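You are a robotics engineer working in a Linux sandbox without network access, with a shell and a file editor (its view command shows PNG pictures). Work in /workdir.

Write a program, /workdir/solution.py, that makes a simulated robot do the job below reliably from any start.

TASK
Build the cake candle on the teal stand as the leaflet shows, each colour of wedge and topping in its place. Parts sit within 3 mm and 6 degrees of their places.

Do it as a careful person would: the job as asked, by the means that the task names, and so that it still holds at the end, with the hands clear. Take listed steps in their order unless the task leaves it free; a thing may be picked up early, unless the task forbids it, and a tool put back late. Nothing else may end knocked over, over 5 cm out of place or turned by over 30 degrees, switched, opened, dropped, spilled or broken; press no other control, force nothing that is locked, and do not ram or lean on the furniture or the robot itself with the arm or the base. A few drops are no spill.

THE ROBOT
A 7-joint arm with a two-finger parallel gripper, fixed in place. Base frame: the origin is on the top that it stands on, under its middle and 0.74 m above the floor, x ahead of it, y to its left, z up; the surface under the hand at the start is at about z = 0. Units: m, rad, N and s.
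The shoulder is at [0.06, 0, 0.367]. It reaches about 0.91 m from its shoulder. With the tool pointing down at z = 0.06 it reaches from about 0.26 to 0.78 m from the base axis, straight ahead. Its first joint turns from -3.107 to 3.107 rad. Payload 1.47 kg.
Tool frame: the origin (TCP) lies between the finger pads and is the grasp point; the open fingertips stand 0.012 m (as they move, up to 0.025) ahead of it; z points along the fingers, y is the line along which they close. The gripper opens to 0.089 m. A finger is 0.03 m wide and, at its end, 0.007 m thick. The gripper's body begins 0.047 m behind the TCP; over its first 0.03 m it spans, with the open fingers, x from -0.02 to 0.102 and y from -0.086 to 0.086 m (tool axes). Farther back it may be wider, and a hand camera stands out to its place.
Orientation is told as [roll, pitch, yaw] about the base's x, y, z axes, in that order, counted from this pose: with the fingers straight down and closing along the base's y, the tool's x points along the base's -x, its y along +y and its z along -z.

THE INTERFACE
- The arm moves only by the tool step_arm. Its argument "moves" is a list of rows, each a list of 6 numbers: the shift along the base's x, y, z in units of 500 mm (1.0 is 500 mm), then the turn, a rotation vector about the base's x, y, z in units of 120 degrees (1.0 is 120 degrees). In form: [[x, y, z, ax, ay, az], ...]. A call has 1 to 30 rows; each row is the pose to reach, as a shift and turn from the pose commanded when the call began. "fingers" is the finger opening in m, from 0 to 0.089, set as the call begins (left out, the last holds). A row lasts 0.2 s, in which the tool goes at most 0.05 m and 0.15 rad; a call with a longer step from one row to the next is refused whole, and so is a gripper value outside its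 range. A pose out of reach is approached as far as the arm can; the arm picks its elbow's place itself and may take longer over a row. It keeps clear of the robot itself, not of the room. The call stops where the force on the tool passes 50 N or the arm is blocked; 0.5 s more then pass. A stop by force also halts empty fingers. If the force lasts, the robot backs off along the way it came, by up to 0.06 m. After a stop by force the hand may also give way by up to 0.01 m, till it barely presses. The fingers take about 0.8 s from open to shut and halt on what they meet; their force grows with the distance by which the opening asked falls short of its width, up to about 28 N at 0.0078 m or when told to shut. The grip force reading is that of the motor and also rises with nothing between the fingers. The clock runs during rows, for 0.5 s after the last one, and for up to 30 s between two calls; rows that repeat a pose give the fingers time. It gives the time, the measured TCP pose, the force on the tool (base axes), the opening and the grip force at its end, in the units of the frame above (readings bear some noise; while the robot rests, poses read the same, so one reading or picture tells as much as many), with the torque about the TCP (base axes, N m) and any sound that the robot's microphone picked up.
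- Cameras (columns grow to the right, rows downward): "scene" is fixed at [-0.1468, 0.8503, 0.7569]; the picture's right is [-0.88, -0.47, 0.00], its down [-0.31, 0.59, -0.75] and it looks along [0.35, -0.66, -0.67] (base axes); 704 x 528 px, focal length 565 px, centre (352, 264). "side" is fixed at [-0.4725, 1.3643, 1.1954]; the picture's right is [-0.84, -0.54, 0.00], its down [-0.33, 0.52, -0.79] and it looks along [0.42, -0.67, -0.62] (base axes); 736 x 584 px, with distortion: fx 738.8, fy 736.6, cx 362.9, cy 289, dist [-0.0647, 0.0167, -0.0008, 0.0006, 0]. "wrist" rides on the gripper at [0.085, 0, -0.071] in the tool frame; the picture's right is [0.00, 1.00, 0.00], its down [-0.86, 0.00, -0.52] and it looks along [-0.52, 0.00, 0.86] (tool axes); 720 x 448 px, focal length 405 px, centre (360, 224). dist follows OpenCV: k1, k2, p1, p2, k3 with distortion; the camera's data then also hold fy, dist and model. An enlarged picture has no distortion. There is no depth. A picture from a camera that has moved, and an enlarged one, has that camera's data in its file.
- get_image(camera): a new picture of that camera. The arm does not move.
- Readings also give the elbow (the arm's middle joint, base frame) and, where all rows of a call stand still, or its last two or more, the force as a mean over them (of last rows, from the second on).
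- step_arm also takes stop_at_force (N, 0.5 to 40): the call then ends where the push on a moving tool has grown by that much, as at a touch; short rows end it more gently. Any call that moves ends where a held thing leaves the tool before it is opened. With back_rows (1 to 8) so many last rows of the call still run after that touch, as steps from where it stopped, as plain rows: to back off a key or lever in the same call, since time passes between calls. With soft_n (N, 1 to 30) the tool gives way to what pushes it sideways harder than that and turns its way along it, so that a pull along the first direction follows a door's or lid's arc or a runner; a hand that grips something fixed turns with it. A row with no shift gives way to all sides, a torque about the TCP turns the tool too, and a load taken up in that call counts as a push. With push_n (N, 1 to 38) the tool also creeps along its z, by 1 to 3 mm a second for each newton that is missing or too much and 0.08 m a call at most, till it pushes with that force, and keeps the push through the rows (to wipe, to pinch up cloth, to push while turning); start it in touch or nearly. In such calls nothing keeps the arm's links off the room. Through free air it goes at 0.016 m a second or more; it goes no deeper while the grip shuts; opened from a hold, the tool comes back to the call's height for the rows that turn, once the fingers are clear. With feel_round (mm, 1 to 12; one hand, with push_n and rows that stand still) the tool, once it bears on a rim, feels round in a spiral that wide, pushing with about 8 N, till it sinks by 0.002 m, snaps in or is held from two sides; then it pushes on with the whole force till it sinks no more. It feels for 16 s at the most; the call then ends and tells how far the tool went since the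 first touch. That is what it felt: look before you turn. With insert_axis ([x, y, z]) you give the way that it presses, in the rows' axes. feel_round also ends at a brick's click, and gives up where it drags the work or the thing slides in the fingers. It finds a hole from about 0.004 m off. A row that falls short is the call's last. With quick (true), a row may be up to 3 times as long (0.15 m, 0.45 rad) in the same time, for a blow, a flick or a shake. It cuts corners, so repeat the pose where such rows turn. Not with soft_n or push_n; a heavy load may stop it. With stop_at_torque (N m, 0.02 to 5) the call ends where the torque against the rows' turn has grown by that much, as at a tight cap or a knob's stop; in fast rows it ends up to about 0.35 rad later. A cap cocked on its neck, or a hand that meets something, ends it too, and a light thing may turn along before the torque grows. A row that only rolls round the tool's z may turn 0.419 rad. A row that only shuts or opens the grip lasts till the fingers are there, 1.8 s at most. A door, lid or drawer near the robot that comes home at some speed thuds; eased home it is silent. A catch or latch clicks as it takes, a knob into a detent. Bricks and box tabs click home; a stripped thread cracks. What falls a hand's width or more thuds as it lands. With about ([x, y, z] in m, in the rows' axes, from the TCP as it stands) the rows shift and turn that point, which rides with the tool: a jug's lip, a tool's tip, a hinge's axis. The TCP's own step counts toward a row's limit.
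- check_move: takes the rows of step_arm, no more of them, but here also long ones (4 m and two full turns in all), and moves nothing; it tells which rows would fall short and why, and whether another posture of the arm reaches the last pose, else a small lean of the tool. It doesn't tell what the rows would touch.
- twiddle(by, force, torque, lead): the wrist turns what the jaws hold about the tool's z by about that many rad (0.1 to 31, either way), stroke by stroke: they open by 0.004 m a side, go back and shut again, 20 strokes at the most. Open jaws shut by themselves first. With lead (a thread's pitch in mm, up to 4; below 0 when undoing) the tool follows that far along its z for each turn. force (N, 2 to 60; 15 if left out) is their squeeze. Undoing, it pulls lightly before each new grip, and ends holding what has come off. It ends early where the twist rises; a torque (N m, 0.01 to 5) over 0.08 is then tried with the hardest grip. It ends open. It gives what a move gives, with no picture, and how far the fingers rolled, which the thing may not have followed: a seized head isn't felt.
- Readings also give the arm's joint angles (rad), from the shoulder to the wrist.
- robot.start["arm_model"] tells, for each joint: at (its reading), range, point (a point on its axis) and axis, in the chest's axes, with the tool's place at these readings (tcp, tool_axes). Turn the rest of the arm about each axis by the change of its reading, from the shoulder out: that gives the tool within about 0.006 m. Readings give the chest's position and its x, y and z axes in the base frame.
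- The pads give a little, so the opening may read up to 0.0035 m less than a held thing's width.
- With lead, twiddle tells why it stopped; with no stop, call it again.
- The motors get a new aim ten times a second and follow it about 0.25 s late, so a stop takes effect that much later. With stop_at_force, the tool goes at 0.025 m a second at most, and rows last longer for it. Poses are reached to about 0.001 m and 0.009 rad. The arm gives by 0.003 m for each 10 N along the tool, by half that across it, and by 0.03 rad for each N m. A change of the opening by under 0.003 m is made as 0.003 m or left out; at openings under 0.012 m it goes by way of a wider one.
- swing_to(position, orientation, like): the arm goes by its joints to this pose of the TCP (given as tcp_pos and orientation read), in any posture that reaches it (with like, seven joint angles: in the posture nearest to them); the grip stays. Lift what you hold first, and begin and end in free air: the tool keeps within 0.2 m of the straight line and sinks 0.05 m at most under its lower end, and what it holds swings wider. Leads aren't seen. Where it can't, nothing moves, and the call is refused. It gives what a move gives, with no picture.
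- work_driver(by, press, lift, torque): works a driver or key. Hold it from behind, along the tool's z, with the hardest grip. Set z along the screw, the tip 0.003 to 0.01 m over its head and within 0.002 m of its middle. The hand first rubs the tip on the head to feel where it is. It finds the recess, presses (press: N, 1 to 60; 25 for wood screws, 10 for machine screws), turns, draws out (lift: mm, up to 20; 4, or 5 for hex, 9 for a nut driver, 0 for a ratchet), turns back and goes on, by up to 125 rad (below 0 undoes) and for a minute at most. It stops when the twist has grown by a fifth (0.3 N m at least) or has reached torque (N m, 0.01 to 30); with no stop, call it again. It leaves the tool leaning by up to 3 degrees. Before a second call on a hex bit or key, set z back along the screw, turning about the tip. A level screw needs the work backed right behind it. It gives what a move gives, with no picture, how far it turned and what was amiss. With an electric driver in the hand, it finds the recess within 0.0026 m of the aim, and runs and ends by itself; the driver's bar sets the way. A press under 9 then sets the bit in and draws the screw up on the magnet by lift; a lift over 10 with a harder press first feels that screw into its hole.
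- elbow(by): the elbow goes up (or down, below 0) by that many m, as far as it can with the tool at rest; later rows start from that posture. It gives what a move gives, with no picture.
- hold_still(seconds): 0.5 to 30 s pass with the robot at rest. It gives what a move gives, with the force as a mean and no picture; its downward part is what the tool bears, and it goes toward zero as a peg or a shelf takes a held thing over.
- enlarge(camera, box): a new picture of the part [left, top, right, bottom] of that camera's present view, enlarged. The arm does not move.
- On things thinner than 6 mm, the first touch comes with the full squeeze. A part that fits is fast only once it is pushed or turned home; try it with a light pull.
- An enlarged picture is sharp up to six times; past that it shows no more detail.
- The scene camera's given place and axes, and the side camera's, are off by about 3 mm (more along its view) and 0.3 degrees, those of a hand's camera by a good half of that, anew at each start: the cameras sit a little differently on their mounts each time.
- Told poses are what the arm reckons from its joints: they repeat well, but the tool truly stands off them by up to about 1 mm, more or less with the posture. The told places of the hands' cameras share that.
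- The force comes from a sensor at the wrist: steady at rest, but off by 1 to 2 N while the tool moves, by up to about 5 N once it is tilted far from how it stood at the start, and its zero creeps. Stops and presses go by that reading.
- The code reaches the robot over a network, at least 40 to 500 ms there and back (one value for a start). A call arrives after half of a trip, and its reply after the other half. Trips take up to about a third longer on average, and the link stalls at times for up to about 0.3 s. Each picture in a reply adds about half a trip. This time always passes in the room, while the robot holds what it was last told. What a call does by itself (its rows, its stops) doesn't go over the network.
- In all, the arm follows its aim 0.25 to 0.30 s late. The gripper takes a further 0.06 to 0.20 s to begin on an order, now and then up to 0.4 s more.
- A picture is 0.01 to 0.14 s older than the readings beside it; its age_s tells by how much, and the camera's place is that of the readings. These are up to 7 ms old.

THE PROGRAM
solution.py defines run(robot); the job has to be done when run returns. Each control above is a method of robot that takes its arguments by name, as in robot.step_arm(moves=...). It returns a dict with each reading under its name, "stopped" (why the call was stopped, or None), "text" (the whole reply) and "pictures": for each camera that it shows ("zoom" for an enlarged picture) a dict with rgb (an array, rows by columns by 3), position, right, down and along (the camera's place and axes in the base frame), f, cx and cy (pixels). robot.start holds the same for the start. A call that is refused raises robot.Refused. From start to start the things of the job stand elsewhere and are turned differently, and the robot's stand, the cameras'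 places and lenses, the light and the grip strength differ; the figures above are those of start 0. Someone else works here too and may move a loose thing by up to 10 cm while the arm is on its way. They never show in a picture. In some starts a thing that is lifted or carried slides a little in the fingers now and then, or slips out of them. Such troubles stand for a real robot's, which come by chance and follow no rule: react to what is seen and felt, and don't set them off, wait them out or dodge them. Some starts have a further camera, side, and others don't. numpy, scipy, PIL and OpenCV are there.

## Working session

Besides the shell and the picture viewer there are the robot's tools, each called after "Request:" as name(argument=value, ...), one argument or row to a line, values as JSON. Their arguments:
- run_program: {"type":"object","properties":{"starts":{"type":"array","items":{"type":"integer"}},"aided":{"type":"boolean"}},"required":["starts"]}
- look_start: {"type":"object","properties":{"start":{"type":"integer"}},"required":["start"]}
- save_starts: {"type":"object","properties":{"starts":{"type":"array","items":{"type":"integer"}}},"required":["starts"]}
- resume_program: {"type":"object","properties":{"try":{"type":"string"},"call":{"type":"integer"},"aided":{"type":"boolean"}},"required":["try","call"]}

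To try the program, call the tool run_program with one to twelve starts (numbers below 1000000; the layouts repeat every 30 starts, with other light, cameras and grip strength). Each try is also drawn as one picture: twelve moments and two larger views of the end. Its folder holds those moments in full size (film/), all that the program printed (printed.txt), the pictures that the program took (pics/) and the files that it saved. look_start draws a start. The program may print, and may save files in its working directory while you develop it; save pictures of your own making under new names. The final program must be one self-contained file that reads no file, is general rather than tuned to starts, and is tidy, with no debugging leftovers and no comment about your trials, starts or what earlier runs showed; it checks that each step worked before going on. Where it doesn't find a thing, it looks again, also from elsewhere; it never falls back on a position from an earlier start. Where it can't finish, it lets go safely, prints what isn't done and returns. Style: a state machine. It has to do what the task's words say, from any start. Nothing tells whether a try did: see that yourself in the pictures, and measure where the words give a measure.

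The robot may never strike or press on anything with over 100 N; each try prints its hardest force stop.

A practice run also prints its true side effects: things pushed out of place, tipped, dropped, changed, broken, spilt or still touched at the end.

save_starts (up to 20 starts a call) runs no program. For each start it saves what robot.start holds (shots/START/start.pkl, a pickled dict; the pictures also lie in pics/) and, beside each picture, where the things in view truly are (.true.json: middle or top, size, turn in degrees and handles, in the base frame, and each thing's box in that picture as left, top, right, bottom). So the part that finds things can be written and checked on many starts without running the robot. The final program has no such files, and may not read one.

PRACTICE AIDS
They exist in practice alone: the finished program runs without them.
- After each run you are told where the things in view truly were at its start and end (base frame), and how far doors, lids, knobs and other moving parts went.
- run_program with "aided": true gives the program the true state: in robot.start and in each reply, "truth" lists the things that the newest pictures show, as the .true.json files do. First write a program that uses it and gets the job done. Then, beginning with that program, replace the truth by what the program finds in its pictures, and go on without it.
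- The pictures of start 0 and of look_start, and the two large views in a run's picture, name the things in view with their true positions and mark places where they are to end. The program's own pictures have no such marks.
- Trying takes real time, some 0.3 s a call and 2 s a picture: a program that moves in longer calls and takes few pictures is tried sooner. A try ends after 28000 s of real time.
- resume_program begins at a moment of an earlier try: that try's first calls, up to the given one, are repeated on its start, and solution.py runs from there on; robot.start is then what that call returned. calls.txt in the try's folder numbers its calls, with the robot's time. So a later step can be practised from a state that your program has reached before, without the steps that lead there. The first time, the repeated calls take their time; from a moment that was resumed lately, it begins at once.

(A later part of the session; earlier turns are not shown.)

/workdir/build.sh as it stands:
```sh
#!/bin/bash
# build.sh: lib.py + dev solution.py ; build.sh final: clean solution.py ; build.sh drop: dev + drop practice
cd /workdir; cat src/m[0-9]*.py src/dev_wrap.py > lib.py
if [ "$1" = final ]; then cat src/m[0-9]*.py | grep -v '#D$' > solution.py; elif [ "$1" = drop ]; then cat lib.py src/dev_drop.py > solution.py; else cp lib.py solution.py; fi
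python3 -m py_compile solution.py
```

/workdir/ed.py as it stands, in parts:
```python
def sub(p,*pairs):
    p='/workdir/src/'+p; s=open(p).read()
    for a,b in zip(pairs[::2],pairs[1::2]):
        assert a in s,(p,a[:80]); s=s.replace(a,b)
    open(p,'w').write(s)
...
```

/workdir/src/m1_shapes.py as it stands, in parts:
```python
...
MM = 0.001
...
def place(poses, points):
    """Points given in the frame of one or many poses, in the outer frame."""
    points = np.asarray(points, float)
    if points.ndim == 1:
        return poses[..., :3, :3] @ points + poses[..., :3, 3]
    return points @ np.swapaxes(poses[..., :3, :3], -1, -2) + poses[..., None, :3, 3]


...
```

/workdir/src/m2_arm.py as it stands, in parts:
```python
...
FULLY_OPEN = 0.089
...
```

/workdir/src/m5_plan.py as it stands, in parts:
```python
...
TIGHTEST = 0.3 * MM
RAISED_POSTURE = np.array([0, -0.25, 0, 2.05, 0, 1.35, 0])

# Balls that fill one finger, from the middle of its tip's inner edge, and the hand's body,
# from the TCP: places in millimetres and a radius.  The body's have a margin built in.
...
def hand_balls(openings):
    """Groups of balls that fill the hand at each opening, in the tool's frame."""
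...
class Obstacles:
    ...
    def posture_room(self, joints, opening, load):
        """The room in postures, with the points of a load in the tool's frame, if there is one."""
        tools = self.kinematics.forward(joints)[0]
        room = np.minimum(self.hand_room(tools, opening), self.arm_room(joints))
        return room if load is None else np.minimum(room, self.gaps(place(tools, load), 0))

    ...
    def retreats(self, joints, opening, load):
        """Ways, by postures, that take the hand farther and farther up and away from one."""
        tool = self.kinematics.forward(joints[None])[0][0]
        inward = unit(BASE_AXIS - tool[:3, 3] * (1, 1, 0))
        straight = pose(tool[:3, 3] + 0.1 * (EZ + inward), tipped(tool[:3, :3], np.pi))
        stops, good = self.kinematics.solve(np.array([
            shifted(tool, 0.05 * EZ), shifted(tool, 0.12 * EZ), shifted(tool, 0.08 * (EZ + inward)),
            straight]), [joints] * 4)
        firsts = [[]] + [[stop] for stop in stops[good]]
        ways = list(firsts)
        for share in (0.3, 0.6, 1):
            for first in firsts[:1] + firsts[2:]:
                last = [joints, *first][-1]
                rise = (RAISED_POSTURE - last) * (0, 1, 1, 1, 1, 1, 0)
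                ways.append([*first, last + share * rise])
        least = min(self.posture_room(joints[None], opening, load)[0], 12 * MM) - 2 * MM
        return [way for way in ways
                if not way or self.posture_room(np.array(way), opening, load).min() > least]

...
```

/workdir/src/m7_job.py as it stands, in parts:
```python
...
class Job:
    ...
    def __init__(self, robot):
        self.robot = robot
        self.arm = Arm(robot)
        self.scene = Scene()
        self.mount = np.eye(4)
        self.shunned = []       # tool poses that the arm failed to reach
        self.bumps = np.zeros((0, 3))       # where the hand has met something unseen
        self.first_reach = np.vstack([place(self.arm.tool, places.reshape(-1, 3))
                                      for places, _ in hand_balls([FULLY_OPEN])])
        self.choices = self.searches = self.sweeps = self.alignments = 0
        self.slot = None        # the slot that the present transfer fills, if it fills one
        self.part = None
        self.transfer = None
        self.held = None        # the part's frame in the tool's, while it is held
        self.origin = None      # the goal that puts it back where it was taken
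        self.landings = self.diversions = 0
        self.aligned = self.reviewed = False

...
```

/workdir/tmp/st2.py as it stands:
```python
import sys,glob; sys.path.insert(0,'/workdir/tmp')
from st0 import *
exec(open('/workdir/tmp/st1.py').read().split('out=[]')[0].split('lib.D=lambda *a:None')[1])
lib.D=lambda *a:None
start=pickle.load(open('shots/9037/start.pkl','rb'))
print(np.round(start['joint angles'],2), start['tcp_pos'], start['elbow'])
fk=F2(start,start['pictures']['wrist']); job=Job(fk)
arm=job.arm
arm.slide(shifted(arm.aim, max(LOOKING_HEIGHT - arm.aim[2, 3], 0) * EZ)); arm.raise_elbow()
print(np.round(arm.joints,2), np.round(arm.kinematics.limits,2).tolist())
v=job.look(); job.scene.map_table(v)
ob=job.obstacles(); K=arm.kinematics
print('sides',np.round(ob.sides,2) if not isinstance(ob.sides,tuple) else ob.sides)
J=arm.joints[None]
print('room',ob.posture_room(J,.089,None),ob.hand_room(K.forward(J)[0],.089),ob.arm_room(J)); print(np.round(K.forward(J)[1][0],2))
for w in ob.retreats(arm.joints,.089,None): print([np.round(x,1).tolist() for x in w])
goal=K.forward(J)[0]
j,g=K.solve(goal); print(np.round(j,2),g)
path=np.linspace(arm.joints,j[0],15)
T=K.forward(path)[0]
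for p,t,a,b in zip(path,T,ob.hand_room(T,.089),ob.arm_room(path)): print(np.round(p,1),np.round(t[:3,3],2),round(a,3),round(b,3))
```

```bash
cd /workdir && cat ed.py && python3 - <<'EOF'
from ed import *
sub('src/m5_plan.py','''RAISED_POSTURE = np.array([0, -0.25, 0, 2.05, 0, 1.35, 0])
''','''RAISED_POSTURE = np.array([0, -0.25, 0, 2.05, 0, 1.35, 0])
UPRIGHT_POSTURE = np.array([0, 0, 0, 1.75, 0, 1.4, 0])
''','''        least = min(self.posture_room(joints[None], opening, load)[0], 12 * MM) - 2 * MM
''','''        if abs(joints[2]) > 1:      # an upper arm that is rolled round unwinds best upright
            upright = UPRIGHT_POSTURE + joints * (1, 0, 1, 0, 0, 0, 1)
            ways.append([upright, upright + joints[2] * np.array([1, 0, -1, 0, 0, 0, 0])])
        least = min(self.posture_room(joints[None], opening, load)[0], 12 * MM) - 2 * MM
''')
sub('src/m7_job.py','''        self.first_reach = np.vstack([place(self.arm.tool, places.reshape(-1, 3))
                                      for places, _ in hand_balls([FULLY_OPEN])])
''','''        self.first_reach = np.vstack([place(self.arm.tool, places.reshape(-1, 3))
                                      for places, _ in hand_balls([FULLY_OPEN])]
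                                     + [robot.start["elbow"]])
''')
EOF
./build.sh; python3 tmp/st2.py | sed -n 1,30p; (timeout 550 python3 tmp/st1.py 0 > tmp/st1_0.txt & timeout 550 python3 tmp/st1.py 1 > tmp/st1_1.txt; wait); cat tmp/st1_0.txt tmp/st1_1.txt
```

```text
def sub(p,*pairs):
    p='/workdir/src/'+p; s=open(p).read()
    for a,b in zip(pairs[::2],pairs[1::2]):
        assert a in s,(p,a[:80]); s=s.replace(a,b)
    open(p,'w').write(s)
def cut(p,start,end,new):
    p='/workdir/src/'+p; s=open(p).read(); a=s.index(start); b=s.index(end,a) if end else len(s)
    open(p,'w').write(s[:a]+new+s[b:])
[-1.73  1.    1.99  2.35 -0.89  1.43 -2.44] [0.4326, -0.015, 0.297] [0.071, -0.2402, 0.543]
[-2.47  0.44  2.54  2.23 -0.25  1.29 -2.95] [[-3.05, 3.05], [-2.02, 2.06], [-3.05, 3.05], [-0.05, 3.16], [-3.05, 3.05], [-1.66, 3.11], [-3.05, 3.05]]
sides [[-1.    0.   -0.14]
 [-0.22  0.98 -0.24]
 [ 1.   -0.   -0.96]
 [-0.   -1.   -0.13]
 [ 0.14 -0.99 -0.15]
 [ 0.38 -0.92 -0.25]
 [ 0.33 -0.95 -0.22]
 [ 0.48  0.88 -0.67]
 [ 0.    1.   -0.38]
 [ 0.24  0.97 -0.54]]
room [-0.01655577] [-0.01284188] [-0.01655577]
[[ 0.06  0.    0.37]
 [ 0.06  0.    0.37]
 [-0.04 -0.08  0.63]
 [ 0.01 -0.08  0.65]
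 [ 0.36 -0.03  0.63]
 [ 0.36 -0.03  0.63]
 [ 0.43 -0.01  0.53]]
[]
[[-0.04 -0.35 -0.    2.24  0.    1.25  3.1 ]] [False]
[-2.5  0.4  2.5  2.2 -0.3  1.3 -2.9] [ 0.43 -0.01  0.38] -0.013 -0.017
[-2.3  0.4  2.4  2.2 -0.2  1.3 -2.5] [ 0.43 -0.01  0.35] 0.002 -0.021
[-2.1  0.3  2.2  2.2 -0.2  1.3 -2.1] [ 0.43 -0.    0.31] 0.005 -0.019
[-2.   0.3  2.   2.2 -0.2  1.3 -1.7] [ 0.42 -0.    0.29] -0.016 -0.011
[-1.8  0.2  1.8  2.2 -0.2  1.3 -1.2] [ 0.42 -0.    0.27] -0.04 0.001
[-1.6  0.2  1.6  2.2 -0.2  1.3 -0.8] [ 0.41 -0.01  0.25] -0.054 0.001
[-1.4  0.1  1.5  2.2 -0.1  1.3 -0.4] [ 0.41 -0.01  0.25] -0.055 0.001
[-1.3  0.   1.3  2.2 -0.1  1.3  0.1] [ 0.41 -0.02  0.25] -0.053 0.0
0 [-1.7, -0.9, 1.2] ok[-0.8, -0.3, 0.5] legs1 ok[2.3, 0.3, -2.6] legs3
429 [1.0, 0.8, -1.6] ok[1.2, 0.2, -1.6] legs3 ok[-1.9, -0.2, 1.5] legs2
8 [-1.1, -0.2, 0.6] ok[-1.1, -0.3, 0.6] legs1 ok[2.1, 0.3, -2.5] legs4
9002 [1.6, -0.6, -1.1] ok[0.8, -0.3, -0.5] legs1 ok[-2.3, 0.3, 2.7] legs4
9004 [1.5, 1.1, -2.0] ok[2.4, 0.3, -2.5] legs4 ok[-0.8, -0.3, 0.7] legs1
9008 [-1.8, -1.0, 1.3] ok[-0.8, -0.3, 0.5] legs2 ok[2.3, 0.3, -2.6] legs4
9010 [-1.8, -1.0, 1.3] ok[-0.8, -0.3, 0.5] legs2 ok[2.3, 0.3, -2.6] legs5
9012 [-1.8, -0.9, 1.2] ok[-0.9, -0.3, 0.5] legs1 ok[2.3, 0.3, -2.6] legs4
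9023 [1.0, 0.8, -1.6] ok[1.3, 0.2, -1.7] legs3 ok[-1.9, -0.2, 1.5] legs2
9034 [-1.9, -0.9, 1.3] ok[-0.9, -0.3, 0.5] legs1 ok[2.2, 0.3, -2.6] legs4
9037 [-1.7, 1.0, 2.0] ROUND[-2.5, 0.4, 2.5] legs0 ok[0.7, -0.4, -0.6] legs1
9039 [1.1, -0.2, -0.5] ok[1.1, -0.3, -0.5] legs1 ok[-2.1, 0.3, 2.6] legs4
9041 [1.3, -0.9, -1.0] ok[0.6, -0.4, -0.6] legs1 ok[-2.5, 0.4, 2.6] legs4
9050 [1.6, -0.5, -1.2] ok[0.9, -0.3, -0.5] legs1 ok[-2.2, 0.3, 2.6] legs4
9053 [1.3, -0.5, -0.7] ok[0.8, -0.4, -0.3] legs1 ROUND[-2.4, 0.4, 2.9] legs0
9069 [-1.8, -0.9, 1.1] ok[-0.8, -0.3, 0.5] legs1 ok[2.3, 0.3, -2.6] legs3
9071 [1.0, 0.8, -1.6] ok[1.2, 0.2, -1.6] legs3 ok[-1.9, -0.2, 1.5] legs2
9083 [-1.8, -0.9, 1.2] ok[-0.9, -0.3, 0.5] legs1 ok[2.2, 0.3, -2.6] legs4
11 [-1.8, -0.9, 1.2] ok[-0.9, -0.3, 0.5] legs1 ok[2.3, 0.3, -2.6] legs4
20 [-1.8, -0.9, 1.2] ok[-0.8, -0.3, 0.5] legs2 ok[2.3, 0.3, -2.6] legs4
26 [1.1, -0.5, -0.6] ok[0.7, -0.5, -0.2] legs1 ok[-2.4, 0.5, 2.9] legs4
428 [1.4, 1.0, -2.0] ok[2.5, 0.3, -2.6] legs4 ok[-0.7, -0.3, 0.5] legs2
7 [-1.9, -0.9, 1.2] ok[-0.9, -0.3, 0.5] legs1 ok[2.2, 0.3, -2.6] legs4
9003 [-1.8, -0.9, 1.2] ok[-0.9, -0.3, 0.5] legs1 ok[2.3, 0.3, -2.6] legs4
9007 [1.0, 0.8, -1.6] ok[1.2, 0.2, -1.7] legs3 ok[-1.9, -0.2, 1.5] legs3
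9009 [1.5, -0.6, -1.2] ok[0.8, -0.3, -0.5] legs1 ok[-2.4, 0.3, 2.6] legs4
9011 [-1.8, -0.9, 1.2] ok[-0.9, -0.3, 0.5] legs1 ok[2.3, 0.3, -2.6] legs4
9019 [-1.7, -0.9, 1.3] ok[-0.7, -0.3, 0.5] legs2 ok[2.4, 0.3, -2.6] legs4
9024 [1.3, -0.5, -0.8] ok[0.7, -0.4, -0.3] legs1 ok[-2.4, 0.4, 2.8] legs4
9029 [1.3, -0.5, -0.8] ok[0.8, -0.4, -0.3] legs1 ROUND[-2.4, 0.4, 2.8] legs0
9033 [-1.4, 0.6, 1.7] ok[-1.7, 0.2, 1.8] legs3 ok[1.5, -0.2, -1.3] legs2
9044 [1.6, -0.6, -1.1] ok[0.9, -0.3, -0.5] legs2 ok[-2.2, 0.3, 2.6] legs5
9054 [1.4, -0.8, -1.1] ok[0.5, -0.4, -0.3] legs1 ROUND[-2.7, 0.4, 2.8] legs0
9065 [1.5, -0.6, -1.3] ok[0.7, -0.3, -0.5] legs2 ROUND[-2.5, 0.3, 2.6] legs0
9068 [1.3, -0.6, -0.9] ok[0.6, -0.4, -0.3] legs1 ROUND[-2.6, 0.4, 2.9] legs0
9081 [1.5, -0.6, -1.2] ok[0.7, -0.3, -0.5] legs2 ok[-2.4, 0.3, 2.6] legs4
9089 [1.5, 1.1, -1.9] ok[2.5, 0.3, -2.6] legs4 ok[-0.7, -0.3, 0.5] legs2Traceback (most recent call last):
  File "<stdin>", line 2, in <module>
  File "/workdir/ed.py", line 2, in sub
    p='/workdir/src/'+p; s=open(p).read()
                           ~~~~^^^
FileNotFoundError: [Errno 2] No such file or directory: '/workdir/src/src/m5_plan.py'
```

```bash
cd /workdir && python3 - <<'EOF'
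from ed import *
sub('m5_plan.py','''RAISED_POSTURE = np.array([0, -0.25, 0, 2.05, 0, 1.35, 0])
''','''RAISED_POSTURE = np.array([0, -0.25, 0, 2.05, 0, 1.35, 0])
UPRIGHT_POSTURE = np.array([0, 0, 0, 1.75, 0, 1.4, 0])
''','''        least = min(self.posture_room(joints[None], opening, load)[0], 12 * MM) - 2 * MM
''','''        if abs(joints[2]) > 1:      # an upper arm that is rolled round unwinds best upright
            upright = UPRIGHT_POSTURE + joints * (1, 0, 1, 0, 0, 0, 1)
            ways.append([upright, upright + joints[2] * np.array([1, 0, -1, 0, 0, 0, 0])])
        least = min(self.posture_room(joints[None], opening, load)[0], 12 * MM) - 2 * MM
''')
sub('m7_job.py','''        self.first_reach = np.vstack([place(self.arm.tool, places.reshape(-1, 3))
                                      for places, _ in hand_balls([FULLY_OPEN])])
''','''        self.first_reach = np.vstack([place(self.arm.tool, places.reshape(-1, 3))
                                      for places, _ in hand_balls([FULLY_OPEN])]
                                     + [robot.start["elbow"]])
''')
EOF
./build.sh; python3 tmp/st2.py | sed -n 1,34p; (timeout 550 python3 tmp/st1.py 0 > tmp/st1_0.txt & timeout 550 python3 tmp/st1.py 1 > tmp/st1_1.txt; wait); cat tmp/st1_0.txt tmp/st1_1.txt | grep ROUND;  cat tmp/st1_0.txt tmp/st1_1.txt | wc -l
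```

```text
[-1.73  1.    1.99  2.35 -0.89  1.43 -2.44] [0.4326, -0.015, 0.297] [0.071, -0.2402, 0.543]
[-2.47  0.44  2.54  2.23 -0.25  1.29 -2.95] [[-3.05, 3.05], [-2.02, 2.06], [-3.05, 3.05], [-0.05, 3.16], [-3.05, 3.05], [-1.66, 3.11], [-3.05, 3.05]]
sides [[-1.    0.   -0.14]
 [-0.22  0.98 -0.24]
 [-0.46 -0.89 -0.18]
 [ 1.   -0.   -0.96]
 [ 0.38 -0.92 -0.25]
 [ 0.37 -0.93 -0.25]
 [ 0.48  0.88 -0.67]
 [ 0.    1.   -0.38]
 [ 0.24  0.97 -0.54]]
room [-0.00665367] [-0.00665367] [0.00505931]
[[ 0.06  0.    0.37]
 [ 0.06  0.    0.37]
 [-0.04 -0.08  0.63]
 [ 0.01 -0.08  0.65]
 [ 0.36 -0.03  0.63]
 [ 0.36 -0.03  0.63]
 [ 0.43 -0.01  0.53]]
[]
[[-2.5, 0.0, 2.5, 1.8, 0.0, 1.4, -2.9], [0.1, 0.0, 0.0, 1.8, 0.0, 1.4, -2.9]]
[[-0.04 -0.35 -0.    2.24  0.    1.25  3.1 ]] [False]
[-2.5  0.4  2.5  2.2 -0.3  1.3 -2.9] [ 0.43 -0.01  0.38] -0.007 0.005
[-2.3  0.4  2.4  2.2 -0.2  1.3 -2.5] [ 0.43 -0.01  0.35] 0.011 0.002
[-2.1  0.3  2.2  2.2 -0.2  1.3 -2.1] [ 0.43 -0.    0.31] 0.008 0.002
[-2.   0.3  2.   2.2 -0.2  1.3 -1.7] [ 0.42 -0.    0.29] -0.016 0.003
[-1.8  0.2  1.8  2.2 -0.2  1.3 -1.2] [ 0.42 -0.    0.27] -0.04 0.004
[-1.6  0.2  1.6  2.2 -0.2  1.3 -0.8] [ 0.41 -0.01  0.25] -0.054 0.005
[-1.4  0.1  1.5  2.2 -0.1  1.3 -0.4] [ 0.41 -0.01  0.25] -0.055 0.004
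[-1.3  0.   1.3  2.2 -0.1  1.3  0.1] [ 0.41 -0.02  0.25] -0.053 0.004
[-1.1 -0.   1.1  2.2 -0.1  1.3  0.5] [ 0.41 -0.02  0.25] -0.053 0.003
[-0.9 -0.1  0.9  2.2 -0.1  1.3  0.9] [ 0.42 -0.02  0.27] -0.041 0.003
[-0.7 -0.1  0.7  2.2 -0.1  1.3  1.4] [ 0.42 -0.03  0.29] -0.044 0.004
[-0.6 -0.2  0.5  2.2 -0.1  1.3  1.8] [ 0.43 -0.03  0.31] -0.027 0.005
37
```

```bash
cd /workdir && ./build.sh final && grep -n "D(" solution.py | head; awk 'length>100' solution.py | head; wc -l solution.py; cp solution.py tmp/final_b.py; rm -rf tmp/src_final_b; cp -r src tmp/src_final_b
```

```text
2636 solution.py
```

Request:
run_program(
  starts=[9037,428,429,9004],
)

```text
start 9037: the program ran to its end; ended at 697 s after 359 calls; force stops 0; side effects: none; picture: runs/033_start9037/film.png
truly, at the start (base frame, m): pink wax cake wedge middle [0.688, 0.416, 0.024], turned -145.0 degrees; wax strawberry middle [0.221, -0.176, 0.018], turned 85.0 degrees; brown wax cake wedge middle [0.366, -0.017, 0.024], turned -62.0 degrees; wax cream swirl middle [0.62, 0.073, 0.017], turned 180.0 degrees; yellow wax cake wedge middle [0.311, 0.199, 0.024], turned -157.0 degrees; wax blueberry middle [0.246, -0.267, 0.013], turned 17.0 degrees; pink wax cake wedge middle [0.223, -0.032, 0.024], turned 65.0 degrees; wax strawberry middle [0.465, -0.098, 0.018], turned 48.0 degrees; brown wax cake wedge middle [0.331, 0.381, 0.024], turned 152.0 degrees; wax cream swirl middle [0.39, -0.203, 0.011], turned -122.0 degrees; yellow wax cake wedge middle [0.265, 0.057, 0.024], turned -117.0 degrees; wax blueberry middle [0.532, 0.246, 0.013], turned 98.0 degrees; cream centre candle middle [0.598, 0.234, 0.045], turned -58.0 degrees; purple wax flower middle [0.565, 0.019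, 0.007], turned 44.0 degrees; leaflet middle [0.639, -0.101, 0.133], turned -135.0 degrees; teal cake stand middle [0.424, 0.113, 0.018], turned -135.0 degrees
truly, at the end (base frame, m): pink wax cake wedge middle [0.457, 0.08, 0.054], turned -45.0 degrees; wax strawberry middle [0.461, 0.076, 0.079], turned 54.0 degrees; brown wax cake wedge middle [0.469, 0.125, 0.054], turned 15.0 degrees; wax cream swirl middle [0.375, 0.099, 0.078], turned 180.0 degrees; yellow wax cake wedge middle [0.413, 0.067, 0.054], turned -105.0 degrees; wax blueberry middle [0.438, 0.163, 0.074], turned 31.0 degrees; pink wax cake wedge middle [0.391, 0.146, 0.054], turned 135.0 degrees; wax strawberry middle [0.386, 0.15, 0.079], turned -132.0 degrees; brown wax cake wedge middle [0.38, 0.1, 0.054], turned -165.0 degrees; wax cream swirl middle [0.476, 0.126, 0.078], turned -165.0 degrees; yellow wax cake wedge middle [0.437, 0.157, 0.054], turned 75.0 degrees; wax blueberry middle [0.412, 0.061, 0.074], turned -81.0 degrees; cream centre candle middle [0.424, 0.113, 0.075], turned 78.0 degrees; purple wax flower middle [0.425, 0.113, 0.105], turned 164.0 degrees; teal cake stand middle [0.424, 0.113, 0.018], turned -135.0 degrees; topping rack middle [0.382, -0.127, 0.009], turned -135.0 degrees
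The cake is built.

start 428: the program ran to its end; ended at 1427 s after 668 calls; force stops 0; side effects: none; picture: runs/033_start428/film.png
truly, at the start (base frame, m): pink wax cake wedge middle [0.732, 0.128, 0.024], turned -90.0 degrees; wax strawberry middle [0.528, -0.068, 0.018], turned -118.0 degrees; brown wax cake wedge middle [0.258, 0.077, 0.024], turned -85.0 degrees; wax cream swirl middle [0.576, -0.001, 0.017], turned 27.0 degrees; yellow wax cake wedge middle [0.486, 0.108, 0.024], turned 26.0 degrees; wax blueberry middle [0.198, -0.039, 0.013], turned -163.0 degrees; pink wax cake wedge middle [0.158, -0.292, 0.024], turned 56.0 degrees; wax strawberry middle [0.316, -0.174, 0.018], turned -114.0 degrees; brown wax cake wedge middle [0.318, 0.209, 0.024], turned 103.0 degrees; wax cream swirl middle [0.331, -0.373, 0.017], turned 143.0 degrees; yellow wax cake wedge middle [0.183, -0.207, 0.024], turned -129.0 degrees; wax blueberry middle [0.274, -0.052, 0.013], turned 23.0 degrees; cream centre candle middle [0.564, 0.159, 0.045], turned -156.0 degrees; purple wax flower middle [0.232, -0.13, 0.007], turned -36.0 degrees; teal cake stand middle [0.389, 0.007, 0.018], turned -135.0 degrees; leaflet middle [0.639, -0.17, 0.133], turned -132.0 degrees
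truly, at the end (base frame, m): pink wax cake wedge middle [0.356, 0.041, 0.054], turned 135.0 degrees; wax strawberry middle [0.352, 0.045, 0.079], turned -144.0 degrees; brown wax cake wedge middle [0.434, 0.019, 0.054], turned 15.0 degrees; wax cream swirl middle [0.339, -0.006, 0.078], turned -5.0 degrees; yellow wax cake wedge middle [0.377, -0.037, 0.054], turned -105.0 degrees; wax blueberry middle [0.375, -0.042, 0.074], turned 165.0 degrees; pink wax cake wedge middle [0.422, -0.025, 0.054], turned -45.0 degrees; wax strawberry middle [0.426, -0.029, 0.079], turned -99.0 degrees; brown wax cake wedge middle [0.345, -0.004, 0.054], turned -165.0 degrees; wax cream swirl middle [0.439, 0.02, 0.078], turned -137.0 degrees; yellow wax cake wedge middle [0.4, 0.05, 0.054], turned 75.0 degrees; wax blueberry middle [0.401, 0.056, 0.074], turned -98.0 degrees; cream centre candle middle [0.388, 0.007, 0.075], turned 24.0 degrees; purple wax flower middle [0.388, 0.007, 0.105], turned 166.0 degrees; teal cake stand middle [0.389, 0.007, 0.018], turned -135.0 degrees; leaflet middle [0.639, -0.17, 0.133], turned -132.0 degrees
There is no way to a place for the cream swirl - it is put straight down.
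The cake is built.

start 429: the program ran to its end; ended at 846 s after 360 calls; force stops 0; side effects: none; picture: runs/033_start429/film.png
truly, at the start (base frame, m): pink wax cake wedge middle [0.635, 0.083, 0.024], turned 46.0 degrees; wax strawberry middle [0.192, 0.008, 0.018], turned -35.0 degrees; brown wax cake wedge middle [0.308, 0.016, 0.024], turned 93.0 degrees; wax cream swirl middle [0.381, -0.11, 0.017], turned 120.0 degrees; yellow wax cake wedge middle [0.502, 0.269, 0.024], turned 158.0 degrees; wax blueberry middle [0.216, -0.217, 0.013], turned -156.0 degrees; pink wax cake wedge middle [0.449, -0.33, 0.024], turned 53.0 degrees; wax strawberry middle [0.263, -0.339, 0.018], turned -12.0 degrees; brown wax cake wedge middle [0.683, 0.188, 0.024], turned -101.0 degrees; wax cream swirl middle [0.405, -0.04, 0.017], turned 148.0 degrees; yellow wax cake wedge middle [0.381, 0.208, 0.024], turned -21.0 degrees; wax blueberry middle [0.338, -0.125, 0.013], turned -141.0 degrees; cream centre candle middle [0.609, 0.345, 0.045], turned 78.0 degrees; purple wax flower middle [0.276, 0.13, 0.007], turned 105.0 degrees; leaflet middle [0.685, -0.118, 0.133], turned -135.0 degrees; topping rack middle [0.417, -0.163, 0.009], turned -135.0 degrees
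truly, at the end (base frame, m): pink wax cake wedge middle [0.427, 0.111, 0.054], turned 135.0 degrees; wax strawberry middle [0.423, 0.114, 0.079], turned 40.0 degrees; brown wax cake wedge middle [0.416, 0.067, 0.054], turned -165.0 degrees; wax cream swirl middle [0.51, 0.093, 0.078], turned -102.0 degrees; yellow wax cake wedge middle [0.448, 0.032, 0.054], turned -105.0 degrees; wax blueberry middle [0.473, 0.128, 0.074], turned 112.0 degrees; pink wax cake wedge middle [0.493, 0.045, 0.054], turned -45.0 degrees; wax strawberry middle [0.497, 0.042, 0.079], turned -27.0 degrees; brown wax cake wedge middle [0.505, 0.091, 0.054], turned 15.0 degrees; wax cream swirl middle [0.41, 0.065, 0.078], turned 95.0 degrees; yellow wax cake wedge middle [0.471, 0.123, 0.054], turned 74.0 degrees; wax blueberry middle [0.446, 0.026, 0.074], turned -129.0 degrees; cream centre candle middle [0.46, 0.078, 0.075], turned -41.0 degrees; purple wax flower middle [0.46, 0.077, 0.105], turned -75.0 degrees; teal cake stand middle [0.46, 0.078, 0.018], turned -135.0 degrees; leaflet middle [0.685, -0.118, 0.133], turned -135.0 degrees
The cake is built.

start 9004: the program ran to its end; ended at 880 s after 423 calls; force stops 0; side effects: none; picture: runs/033_start9004/film.png
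truly, at the start (base frame, m): pink wax cake wedge middle [0.586, 0.005, 0.024], turned 151.0 degrees; wax strawberry middle [0.313, -0.298, 0.018], turned 28.0 degrees; brown wax cake wedge middle [0.404, 0.268, 0.024], turned 34.0 degrees; wax cream swirl middle [0.28, -0.026, 0.017], turned -96.0 degrees; yellow wax cake wedge middle [0.747, 0.146, 0.024], turned 10.0 degrees; wax blueberry middle [0.3, 0.083, 0.013], turned 147.0 degrees; pink wax cake wedge middle [0.227, 0.106, 0.024], turned -144.0 degrees; wax strawberry middle [0.67, 0.118, 0.018], turned -115.0 degrees; brown wax cake wedge middle [0.663, 0.236, 0.024], turned 123.0 degrees; wax cream swirl middle [0.28, -0.109, 0.017], turned -139.0 degrees; yellow wax cake wedge middle [0.393, -0.063, 0.024], turned -14.0 degrees; wax blueberry middle [0.341, 0.012, 0.013], turned 85.0 degrees; cream centre candle middle [0.343, 0.165, 0.045], turned 110.0 degrees; purple wax flower middle [0.355, -0.371, 0.007], turned -130.0 degrees; teal cake stand middle [0.46, 0.078, 0.018], turned -135.0 degrees; leaflet middle [0.66, -0.152, 0.133], turned -138.0 degrees
truly, at the end (base frame, m): pink wax cake wedge middle [0.493, 0.045, 0.054], turned -45.0 degrees; wax strawberry middle [0.498, 0.04, 0.079], turned 118.0 degrees; brown wax cake wedge middle [0.503, 0.09, 0.054], turned 15.0 degrees; wax cream swirl middle [0.41, 0.065, 0.078], turned 113.0 degrees; yellow wax cake wedge middle [0.471, 0.122, 0.054], turned 75.0 degrees; wax blueberry middle [0.473, 0.128, 0.074], turned -2.0 degrees; pink wax cake wedge middle [0.428, 0.11, 0.054], turned 135.0 degrees; wax strawberry middle [0.424, 0.115, 0.079], turned 36.0 degrees; brown wax cake wedge middle [0.416, 0.066, 0.054], turned -165.0 degrees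; wax cream swirl middle [0.509, 0.091, 0.078], turned -21.0 degrees; yellow wax cake wedge middle [0.448, 0.033, 0.054], turned -105.0 degrees; wax blueberry middle [0.447, 0.028, 0.074], turned -108.0 degrees; cream centre candle middle [0.46, 0.077, 0.075], turned 141.0 degrees; purple wax flower middle [0.461, 0.078, 0.105], turned -16.0 degrees; teal cake stand middle [0.46, 0.078, 0.018], turned -135.0 degrees; topping rack middle [0.417, -0.163, 0.009], turned -135.0 degrees
The candle slipped out of the fingers.
Not done: a brown wedge of step 3 is not in its place.
```

```bash
cd /workdir && cat replay.py; ls runs/033_start9004 runs/033_start9004/pics | head -30; tail -40 runs/033_start9004/calls.txt | cut -c1-200
```

```text
"""replay(run, upto): runs that try's own solution.py against its log till call upto; returns (module, job)"""
import pickle,importlib.util,cv2,numpy as np
class Stop(Exception): pass
class Fake:
    class Refused(Exception): pass
    def __init__(s,log,upto): s.log=log; s.n=0; s.upto=upto; s.start=s._fat(log[0][2])
    def _fat(s,r):
        r=dict(r)
        if r.get('pictures'): r['pictures']={k:{**p,'rgb':cv2.imdecode(p['rgb'],1)} for k,p in r['pictures'].items()}
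        return r
    def __getattr__(s,name):
        def call(**kw):
            s.n+=1
            if s.n>s.upto: s.last=(name,kw); raise Stop
            n,k,r=s.log[s.n]; assert n==name,(s.n,n,name)
            if isinstance(r,str): raise s.Refused(r)
            return s._fat(r)
        return call
def replay(run,upto,path=None):
    import sys
    sp=importlib.util.spec_from_file_location('sol',path or f'runs/{run}/solution.py'); m=importlib.util.module_from_spec(sp); sys.modules['sol']=m; sp.loader.exec_module(m)
    f=Fake(pickle.load(open(f'runs/{run}/log.pkl','rb')),upto); j=m.Job(f)
    try: j.run()
    except Stop: pass
    return m,j
runs/033_start9004:
calls.txt
film
film.png
pics
printed.txt
solution.py

runs/033_start9004/pics:
000_scene.json
000_scene.png
000_side.json
000_side.png
000_wrist.json
000_wrist.png
003_wrist.json
003_wrist.png
010_wrist.json
010_wrist.png
012_wrist.json
012_wrist.png
014_wrist.json
014_wrist.png
019_wrist.json
019_wrist.png
024_wrist.json
024_wrist.png
029_wrist.json
029_wrist.png
036_wrist.json
384 808.2 s step_arm
385 810.8 s step_arm
386 812.5 s step_arm
387 814.0 s step_arm
388 817.3 s swing_to
389 818.4 s swing_to
390 818.5 s get_image
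391 820.4 s step_arm
392 822.8 s step_arm
393 825.9 s step_arm
394 827.5 s step_arm
395 829.0 s step_arm
396 831.2 s swing_to
397 831.4 s get_image
398 835.8 s step_arm
399 837.6 s swing_to
400 839.3 s swing_to
401 840.5 s swing_to
402 840.7 s get_image
403 841.9 s step_arm
404 845.3 s step_arm
405 848.2 s step_arm
406 850.0 s step_arm
407 851.5 s step_arm
408 852.9 s swing_to
409 855.1 s swing_to
410 855.2 s get_image
411 858.0 s step_arm
412 860.6 s step_arm
413 863.7 s step_arm
414 865.1 s step_arm
415 866.6 s step_arm
416 868.1 s swing_to
417 868.2 s get_image
418 872.0 s swing_to
419 872.1 s get_image
420 876.9 s swing_to
421 877.0 s get_image
422 880.1 s swing_to
423 880.3 s get_image
```

View /workdir/runs/033_start9004/film.png

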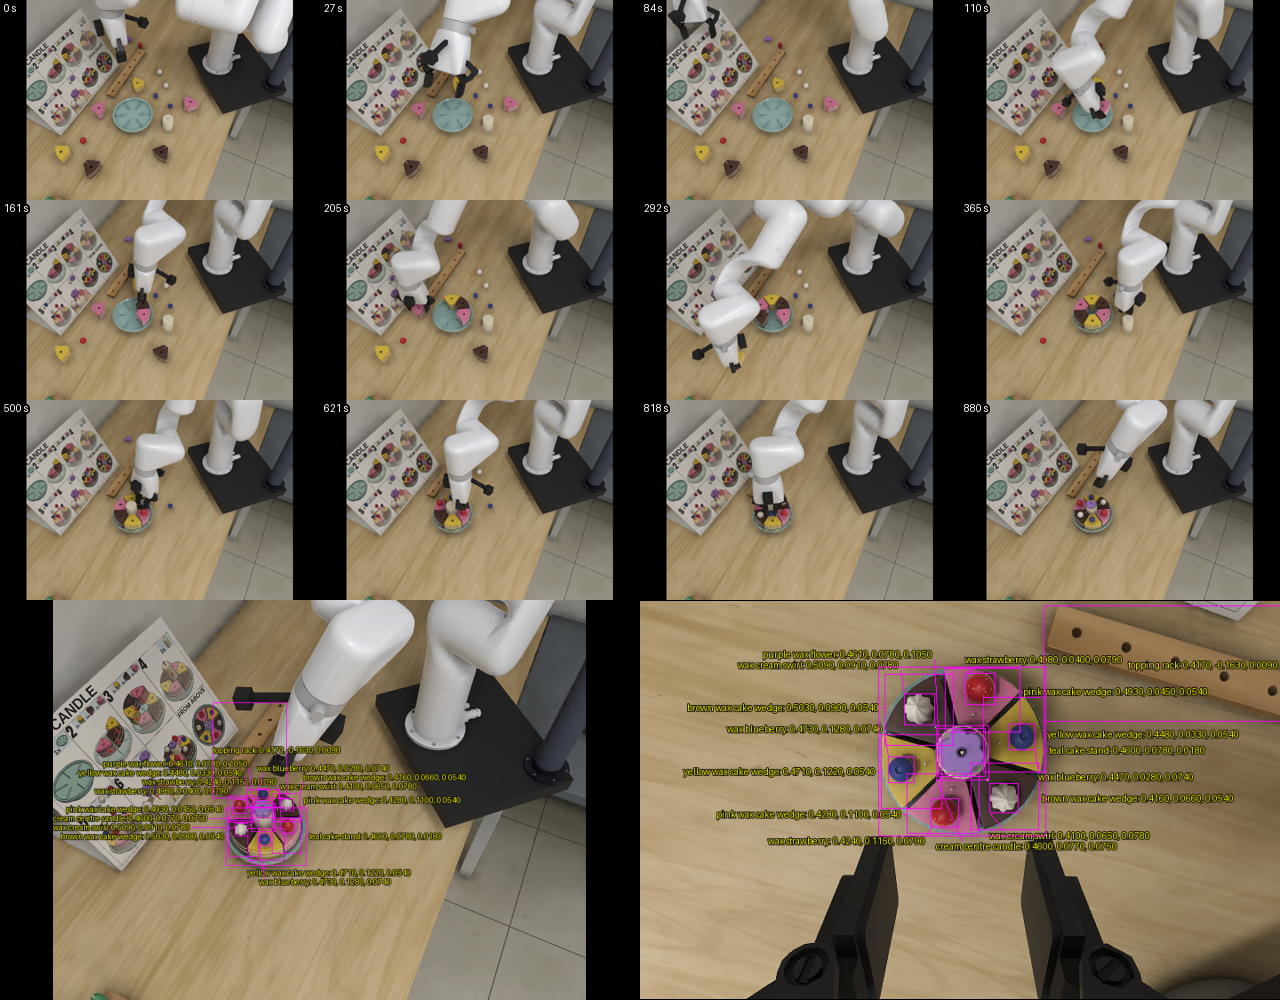

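```bash
cd /workdir && cat src/m6_scene.py
```

```text
# ---------------------------------------------------------------- what is where

HOVERS = {"wedge": 60 * MM, "candle": 60 * MM, "topping": 45 * MM, "flower": 45 * MM}
# Shifts and turns from its slot: within which a part counts as being there, as being in
# its place, and as sitting so well that it isn't worth setting down again.
NEAR_SLOT = (8 * MM, 30 * DEG)
TOLERANCE = (2.6 * MM, 5.5 * DEG)
WELL_PLACED = {"wedge": (1.3 * MM, 2.5 * DEG), "candle": (1.1 * MM, 2.5 * DEG),
               "topping": (1.8 * MM, 5.5 * DEG), "flower": (1.8 * MM, 3.5 * DEG)}
VIEW_TO_VIEW = freedom((1.2 * MM * EX, 1.2 * MM * EY, 0.5 * MM * EZ))
NUDGED = freedom((0.7 * MM * EX, 0.7 * MM * EY), (0.015 * EZ,))
NEARBY = [np.zeros(6)] + [np.r_[2.2 * MM * heading(a), 0, 0, 0] for a in circle(6)]
PLAY = 0.6 * MM
CUP_TILT = 68 * DEG     # a topping so tilted lies with its belly in a hole and its peg beside it


@dataclass(eq=False)
class Part(Thing):
    """A part of the kit, with the views that show it where it is now."""
    views: list = field(default_factory=list)
    tries: int = 0
    looks: int = 0
    fallen: bool = False    # whether it has dropped since it was last taken
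    lead: float = 0.0       # how much better it fits the views than if it lay otherwise

    def remember(self, view):
        """Keep the nearest views, one from each direction."""
        kept = []
        for other in best_views([view] + self.views, self.middle, 9):
            if all(self.parallax(other, each) > 15 * DEG for each in kept):
                kept.append(other)
        self.views = kept[:4]

    def parallax(self, first, second):
        return np.arccos(min(unit(first.eye - self.middle) @ unit(second.eye - self.middle), 1))

    def close_views(self):
        return [view for view in self.views if norm(view.eye - self.middle) < 0.26]

    def side_on(self, view):
        ray = unit(view.eye - self.middle)
        return ray[2] < np.cos(35 * DEG) and abs(ray @ self.frame[:3, 2]) < 0.6

    @property
    def sure(self):
        """Whether it has been seen well enough to tell how it lies."""
        if self.upright and self.level < 3 * MM and not self.fallen and not self.kind.waist:
            return True
        views = self.close_views()
        return (any(self.parallax(*pair) > 35 * DEG for pair in itertools.combinations(views, 2))
                and self.lead > 0.08 and (self.upright or any(map(self.side_on, views))))


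@dataclass(eq=False)
class Slot:
    """A place in the cake: on the stand, or on the part in the slot that carries it."""
    step: int
    kind: Kind
    frame: np.ndarray
    carrier: "Slot" = None
    part: Part = None
    done: bool = False
    tries: int = 0
    fills: int = 0


def leaflet_slots():
    """The cake as the leaflet shows it, with the stand's -y towards the reader."""
    slots = []
    sectors = 2 * [("pink", "strawberry"), ("brown", "cream swirl"), ("yellow", "blueberry")]
    for k, (colour, topping) in enumerate(sectors):
        frame = flat_pose(0, 0, STAND_FLOOR, (60 * k - 90) * DEG) @ pose(WEDGE_RADIUS * EX)
        wedge = Slot(2 + k // 3, KINDS[colour + " wedge"], frame)
        slots += [wedge, Slot(5, KINDS[topping], pose(WEDGE_HOLE - PEG_LENGTH * EZ), wedge)]
    candle = Slot(4, KINDS["candle"], pose(STAND_FLOOR * EZ))
    return slots + [candle, Slot(6, KINDS["flower"], pose(CANDLE_SEAT * EZ), candle)]


class Scene:
    """What the robot believes to be where."""

    def __init__(self):
        self.robot = Thing(ROBOT, np.eye(4))
        self.stand = self.leaflet = self.rack = None
        self.parts = []
        self.missing = []       # parts that have gone from where they were last seen
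        self.mistakes = []      # things that weren't there at a second look
        self.slots = leaflet_slots()
        self.clutter = Clutter()
        cells = square(0.88, 0.04) + BASE_AXIS + 10 * MM * EZ
        self.cells = cells[(norm(cells - BASE_AXIS) < 0.9) & (cells[:, 0] > -0.15)]
        self.sightings = np.zeros(len(self.cells))

    def fixtures(self):
        return [t for t in (self.robot, self.leaflet, self.stand, self.rack) if t]

    def things(self, *without):
        return [t for t in self.fixtures() + self.parts if t not in without]

    def around(self, view, *things):
        return in_line(self.things(*things), things[0].middle, [view])

    def seated(self, family=None):
        return [s.part for s in self.slots if s.part and family in (None, s.kind.family)]

    def loose(self, kind=None):
        return [p for p in self.parts if p not in self.seated() and kind in (None, p.kind)]

    def lacking(self, kind):
        return kind.count - sum(part.kind is kind for part in self.parts)

    def sought(self):
        """The missing parts whose last places are worth another look."""
        return [part for part in self.missing if part.looks < 3 and not self.is_decoy(part)]

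    def on_cake(self, thing):
        return thing.middle[2] > 20 * MM and self.stand.covers(thing.middle, 0)

    def bounds(self, visited):
        """The sides within which there is no wall: round the table as far as it has been seen
        and where the hand has been, open towards the reader."""
        sides = footprint(np.vstack([self.clutter.bare, ROBOT.corners, visited]))
        if not self.leaflet:
            return sides
        back, foot = self.leaflet.frame[:2, 1], self.leaflet.frame[:2, 3]
        return np.vstack([sides[sides[:, :2] @ back > -0.8],
                          np.r_[back, -back @ foot - WALL_BEHIND_LEAFLET]])

    # -- the slots

    def base(self, slot):
        return slot.carrier.part if slot.carrier else self.stand

    def due(self, slot):
        """The frame in which the leaflet shows a slot's part."""
        return (self.due(slot.carrier) if slot.carrier else self.stand.frame) @ slot.frame

    def misfit(self, slot, part):
        """How far a part is shifted and turned from a slot."""
        due = part.kind.twin(self.due(slot), part.frame)
        return np.array([norm(part.middle - place(due, part.kind.middle)),
                         angle_between(due, part.frame)])

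    def settle(self):
        """Work out which part is in which slot, and whether it sits well enough there."""
        for slot in self.slots:
            fitting = [part for part in self.parts if part.kind is slot.kind and self.base(slot)]
            slot.part = next((p for p in fitting if all(self.misfit(slot, p) < NEAR_SLOT)), None)
            if slot.part:
                slot.part.frame = slot.kind.twin(slot.part.frame, self.due(slot))
            limits = TOLERANCE if slot.done or slot.fills > 2 else WELL_PLACED[slot.kind.family]
            was = slot.done  #D
            slot.done = bool(slot.part) and all(self.misfit(slot, slot.part) < limits)
            if slot.part and not (was and slot.done): D("misfit", slot.done, self.misfit(slot, slot.part) / (MM, DEG), slot.part)  #D

    def unseat(self, part):
        for slot in self.slots:
            if slot.part is part:
                slot.part, slot.done = None, False

    # -- taking in pictures

    def map_table(self, view):
        self.clutter.find_table(view, self.things())
        self.sightings += coverage(view.tool[None], self.cells, self.fixtures())[0]

    def carve(self, views):
        tall = [t for t in (self.robot, self.leaflet) if t]
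        for view in views:
            self.clutter.carve(view, self.things(*tall), tall)

    def find_fixtures(self, views):
        if not self.stand:
            self.stand = next(iter(find(STAND, views, [self.robot])), None)
        if self.stand:
            self.leaflet = find_leaflet(views, self.stand) or self.leaflet

    def discover(self, views, held=None):
        """Look in views for the things whose places aren't known."""
        self.rack = self.rack or find_rack(views, self.things())
        for kind in (kind for kind in KINDS.values() if self.lacking(kind)):
            lost = [part for part in self.missing if part.kind is kind]
            bases = [thing for thing in self.things(held) if lost and thing.deck]
            found = lost and self.in_slots(kind, views[0]) or self.strays(kind, views, bases)
            for thing in found[:self.lacking(kind)]:
                part = Part(kind, thing.frame, best_views(views, thing.middle))
                if lost:
                    self.missing.remove(lost[0])
                    part.fallen = lost.pop(0).fallen
                self.parts.append(part)
                D("found", part)  #D

    def in_slots(self, kind, view):
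        """Things of a kind that a view shows in slots that were thought empty."""
        things = [Thing(kind, self.due(slot)) for slot in self.slots
                  if slot.kind is kind and not slot.part]
        return [thing for thing in things if self.presence(thing, view) and not any(
            norm(part.middle - thing.middle) < kind.radius / 2 for part in self.parts)]

    def strays(self, kind, views, bases=()):
        """Things of a kind that show in views and aren't known yet, the likeliest first."""
        return [thing for thing in find(kind, views, self.things(), bases)
                if self.clutter.over_table(thing.middle, -0.04) and not self.is_decoy(thing)
                and not self.leaflet.covers(thing.middle, 7 * MM)]

    def is_decoy(self, thing):
        """Whether something at a thing's place has more than once been mistaken for its like."""
        return sum(other.kind is thing.kind and norm(other.middle - thing.middle) < 0.06
                   for other in self.mistakes) > 1

    def presence(self, thing, view):
        """True or False where a view tells whether a thing is still in its place, else None."""
        ray = view.eye - thing.middle
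        if (view.depth(thing.middle) > 0.6 or unit(ray)[2] < np.sin(GRAZING)
                or not view.frames(view.project(thing.middle), -60)):
            return None
        doubt = 1.5 * MM + 0.008 * ray @ ray / ray[2]
        sights, scores = match(thing.kind, thing.frame, [view], self.around(view, thing),
                               square(doubt, doubt / 3))
        best = np.argmax(sights * scores)
        if sights[best, 0] > 0.3 and scores[best, 0] > 0.55:
            return True
        return False if sights.min() > 0.6 and scores.max() < 0.3 else None

    def observe(self, view, held=None):
        """Keep up with loose parts that have been moved, and with the clutter."""
        for part in (part for part in self.loose() if part is not held):
            there = self.presence(part, view)
            if there:
                part.remember(view)
            elif there is None:
                self.follow(part, view)
            else:
                D("gone", part)  #D
                self.relocate(part, view)
        self.map_table(view)
        self.discover([view], held)
        self.carve([view])

    def follow(self, part, view):
        """Move a part that is out of sight to where a stray one like it shows close by."""
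        if self.lacking(part.kind) or view.depth(part.middle) > 0.4:
            return
        for thing in self.strays(part.kind, [view])[:1]:
            if norm(thing.middle - part.middle) < 0.11:
                D("moved", part, thing)  #D
                part.frame, part.views, part.looks = thing.frame, [view], 0

    def forget(self, part):
        """Give up a part's place."""
        self.unseat(part)
        self.parts.remove(part)
        self.missing.append(Part(part.kind, part.frame, fallen=part.fallen))
        if not part.fallen or part.views:
            self.mistakes.append(part)

    def relocate(self, part, view):
        """Fit a part anew with a view; tells whether it is still there."""
        if self.on_cake(part):
            self.fit_cake(view, part)
        others = self.things(part)
        hidden = match(part.kind, part.frame, [view], others)[0].max() < 0.25
        if hidden and part.upright and not part.fallen:
            return True
        part.remember(view)
        earlier = part.close_views() if len(part.close_views()) > 1 else part.views
        fits = []
        for views in ([view, *(v for v in earlier if v is not view)], [view]):
            thing, score, lead = locate(part.kind, part.middle, views, others, 9 * MM,
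                                        base_under(others, part.middle), part.frame,
                                        part.fallen or part.kind.tumbled(part.frame))
            here = agreement(*match(part.kind, thing.frame, [view], others))[0]
            D("relocate", len(views), round(score, 2), round(here, 2), round(lead, 2), thing)  #D
            if score > 0.42 and here > 0.25:
                fits.append((here + 0.25 * (len(views) > 1), thing.frame, views, lead))
            if len(views) == 1 or here > 0.7:
                break
        if not fits:
            self.forget(part)
            return False
        _, frame, part.views, part.lead = max(fits, key=lambda fit: fit[0])
        part.frame = part.kind.twin(frame, part.frame)
        return True

    def move_stand(self, frame):
        """Move the stand and all that is on it."""
        motion = frame @ np.linalg.inv(self.stand.frame)
        for thing in [self.stand] + self.seated():
            thing.frame = motion @ thing.frame

    def fit_cake(self, view, without=None):
        """Fit the stand with its wedges as they show from where the hand is now; tells
        whether they are still there, or None where the view shows too little of them."""
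        self.move_stand(shifted(self.stand.frame, -self.stand.frame[2, 3] * EZ))
        body = [self.stand] + [part for part in self.seated("wedge") if part is not without]
        copies = [Thing(thing.kind, thing.frame) for thing in body]
        quality = refine_best(copies, [view], self.around(view, *body), VIEW_TO_VIEW, NEARBY)
        D("cake", round(quality, 2), (copies[0].middle - self.stand.middle) / MM, copies[0])  #D
        if quality > 0.35 and self.presence(copies[0], view) is not False:
            self.move_stand(copies[0].frame)
            return True
        return False if any(self.presence(thing, view) is False for thing in body) else None

    def fit_base(self, base, view):
        """Fit a thing that a part is to be set down on; tells whether it is still there."""
        if base is self.rack:
            motions = np.hstack([VIEW_TO_VIEW, freedom(turns=(0.01 * EZ,))])
            base.frame = shifted(base.frame, -base.frame[2, 3] * EZ)
            quality = refine_best([base], [view], self.around(view, base), motions, NEARBY)
            D("rack", round(quality, 2), base)  #D
            return quality > 0.25
        if base is self.robot:
            return True
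        there = self.fit_cake(view)
        if not there:
            return there is None
        if base is not self.stand:
            refine([base], [view], self.around(view, base), NUDGED)
        return self.presence(base, view) is not False

    def review(self, view):
        """Fit the stand and then each part in the cake; tells whether the stand is there."""
        there = self.fit_cake(view)
        if not there:
            return there is None
        refine([self.stand], [view], self.around(view, self.stand), NUDGED[:, :2])
        for part in self.seated():
            there = self.presence(part, view)
            if there:
                refine([part], [view], self.around(view, part), NUDGED)
                part.remember(view)
            elif there is False:
                D("stirred", part)  #D
                part.views, part.looks = [], 0
                self.relocate(part, view)
        return True

    def refind_stand(self, view):
        """Find the stand and its turn near its last place; tells whether it is there."""
        if self.seated("wedge") and self.fit_cake(view):
            return self.review(view)
        frame, score = best_match(STAND, [self.stand.frame], [view], self.seated(),
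                                  square(0.12, 3 * MM), slack=2.5 * MM)
        D("refind", round(score, 2), (frame - self.stand.frame)[:3, 3] / MM)  #D
        if score < 0.4:
            return False
        self.move_stand(frame)
        if self.seated("wedge"):
            frames = [self.stand.frame @ flat_pose(0, 0, 0, a) for a in span(80 * DEG, DEG)]
            scores = np.array([sum(agreement(*match(
                wedge.kind, frame @ np.linalg.inv(self.stand.frame) @ wedge.frame, [view]))[0]
                for wedge in self.seated("wedge")) for frame in frames])
            self.move_stand(frames[int(np.median(np.flatnonzero(scores > scores.max() - 0.05)))])
            return self.review(view)
        there = bool(self.fit_cake(view))
        facing = yaw_of(self.leaflet.frame)
        yaw = facing + wrap(rib_bearing(self.stand, [view]) - facing, 60 * DEG)
        self.stand.frame = flat_pose(*self.stand.frame[:3, 3], yaw)
        return there

    # -- where a part can go

    def slot_goals(self, slot):
        """Goals in a slot, as near to the leaflet's place as the play of a peg or wick allows;
        at each new try a little nearer, which draws the part that carries it along."""
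        base = self.base(slot)
        offset = (np.linalg.inv(base.frame) @ self.due(slot) - slot.frame)[:3, 3] * (1, 1, 0)
        seat = shifted(slot.frame, unit(offset) * min(norm(offset), PLAY * (1 + slot.fills)))
        drops = (0, 2 * MM, 4 * MM) if slot.kind.waist else (0,)
        return [Goal(base, seat @ flat_pose(0, 0, 0, spin), HOVERS[slot.kind.family],
                     drop / (1.2 * MM), drop)
                for spin in circle(slot.kind.turns or 24) for drop in drops]

    def free_spots(self, part, count=6):
        """Spots of bare table with much room round them, within easy reach, and their costs."""
        cells = self.clutter.bare[self.clutter.over_table(self.clutter.bare, 0.08)]
        others = self.things(part)
        filled = np.vstack([place(t.frame, t.kind.cloud[::4]) for t in others]
                           + [self.clutter.foreign(self.things())])
        room = KDTree(filled[:, :2]).query(cells[:, :2])[0]
        behind = (cells - self.leaflet.frame[:3, 3]) @ self.leaflet.frame[:3, 1]
        merit = (np.minimum(room, 0.12) - 0.05 * norm(cells - self.stand.middle)
                 - 0.5 * np.maximum(np.abs(norm(cells - BASE_AXIS) - 0.47) - 0.1, 0))
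        merit[(room < part.kind.radius + 15 * MM) | (behind > 0)] = -np.inf
        spots = []
        while len(spots) < count and np.isfinite(merit).any():
            spots.append((cells[merit.argmax()], 30 * (0.12 - merit.max())))
            merit[norm(cells - spots[-1][0]) < 0.07] = -np.inf
        return spots

    def table_goals(self, part, rotation, cost=0.0):
        """Goals on free table for a part that is turned so, with any yaw."""
        return [Goal(self.robot, part.kind.resting(spot, turn(yaw * EZ) @ rotation),
                     HOVERS[part.kind.family], cost + crowded)
                for spot, crowded in self.free_spots(part) for yaw in circle(12)]

    def rack_goals(self, part, rotation, cost, drops):
        """Goals in the rack's free holes for a topping that is turned so, with any yaw."""
        free = [hole for hole, mouth in zip(RACK_HOLES, self.rack.sockets) if all(
            norm(other.middle - mouth) > other.kind.radius + 20 * MM
            for other in self.parts if other is not part)]
        return [Goal(self.rack, part.kind.nested(hole, turn(yaw * EZ) @ rotation),
                     HOVERS["topping"], cost + drop / (1.2 * MM), drop)
                for hole in free for yaw in circle(12) for drop in drops]

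    def righting_goals(self, part):
        """Goals short of the cake at which a part is nearer to standing than it is now."""
        kind, rotation, goals = part.kind, part.frame[:3, :3], []
        worst = kind.fall(rotation) - 20 * DEG
        for laid in kind.laid(rotation)[bool(kind.waist):]:
            if kind.fall(laid) < worst:
                goals += self.table_goals(part, laid, 1 + (kind.fall(laid) / (36 * DEG)) ** 2)
        if self.rack and kind.waist and worst > 0:
            goals += self.rack_goals(part, tipped(rotation, 0), 0, (0, 2 * MM, 4 * MM))
            if worst > CUP_TILT:
                goals += self.rack_goals(part, tipped(rotation, CUP_TILT), 5, (0,))
        return goals
```

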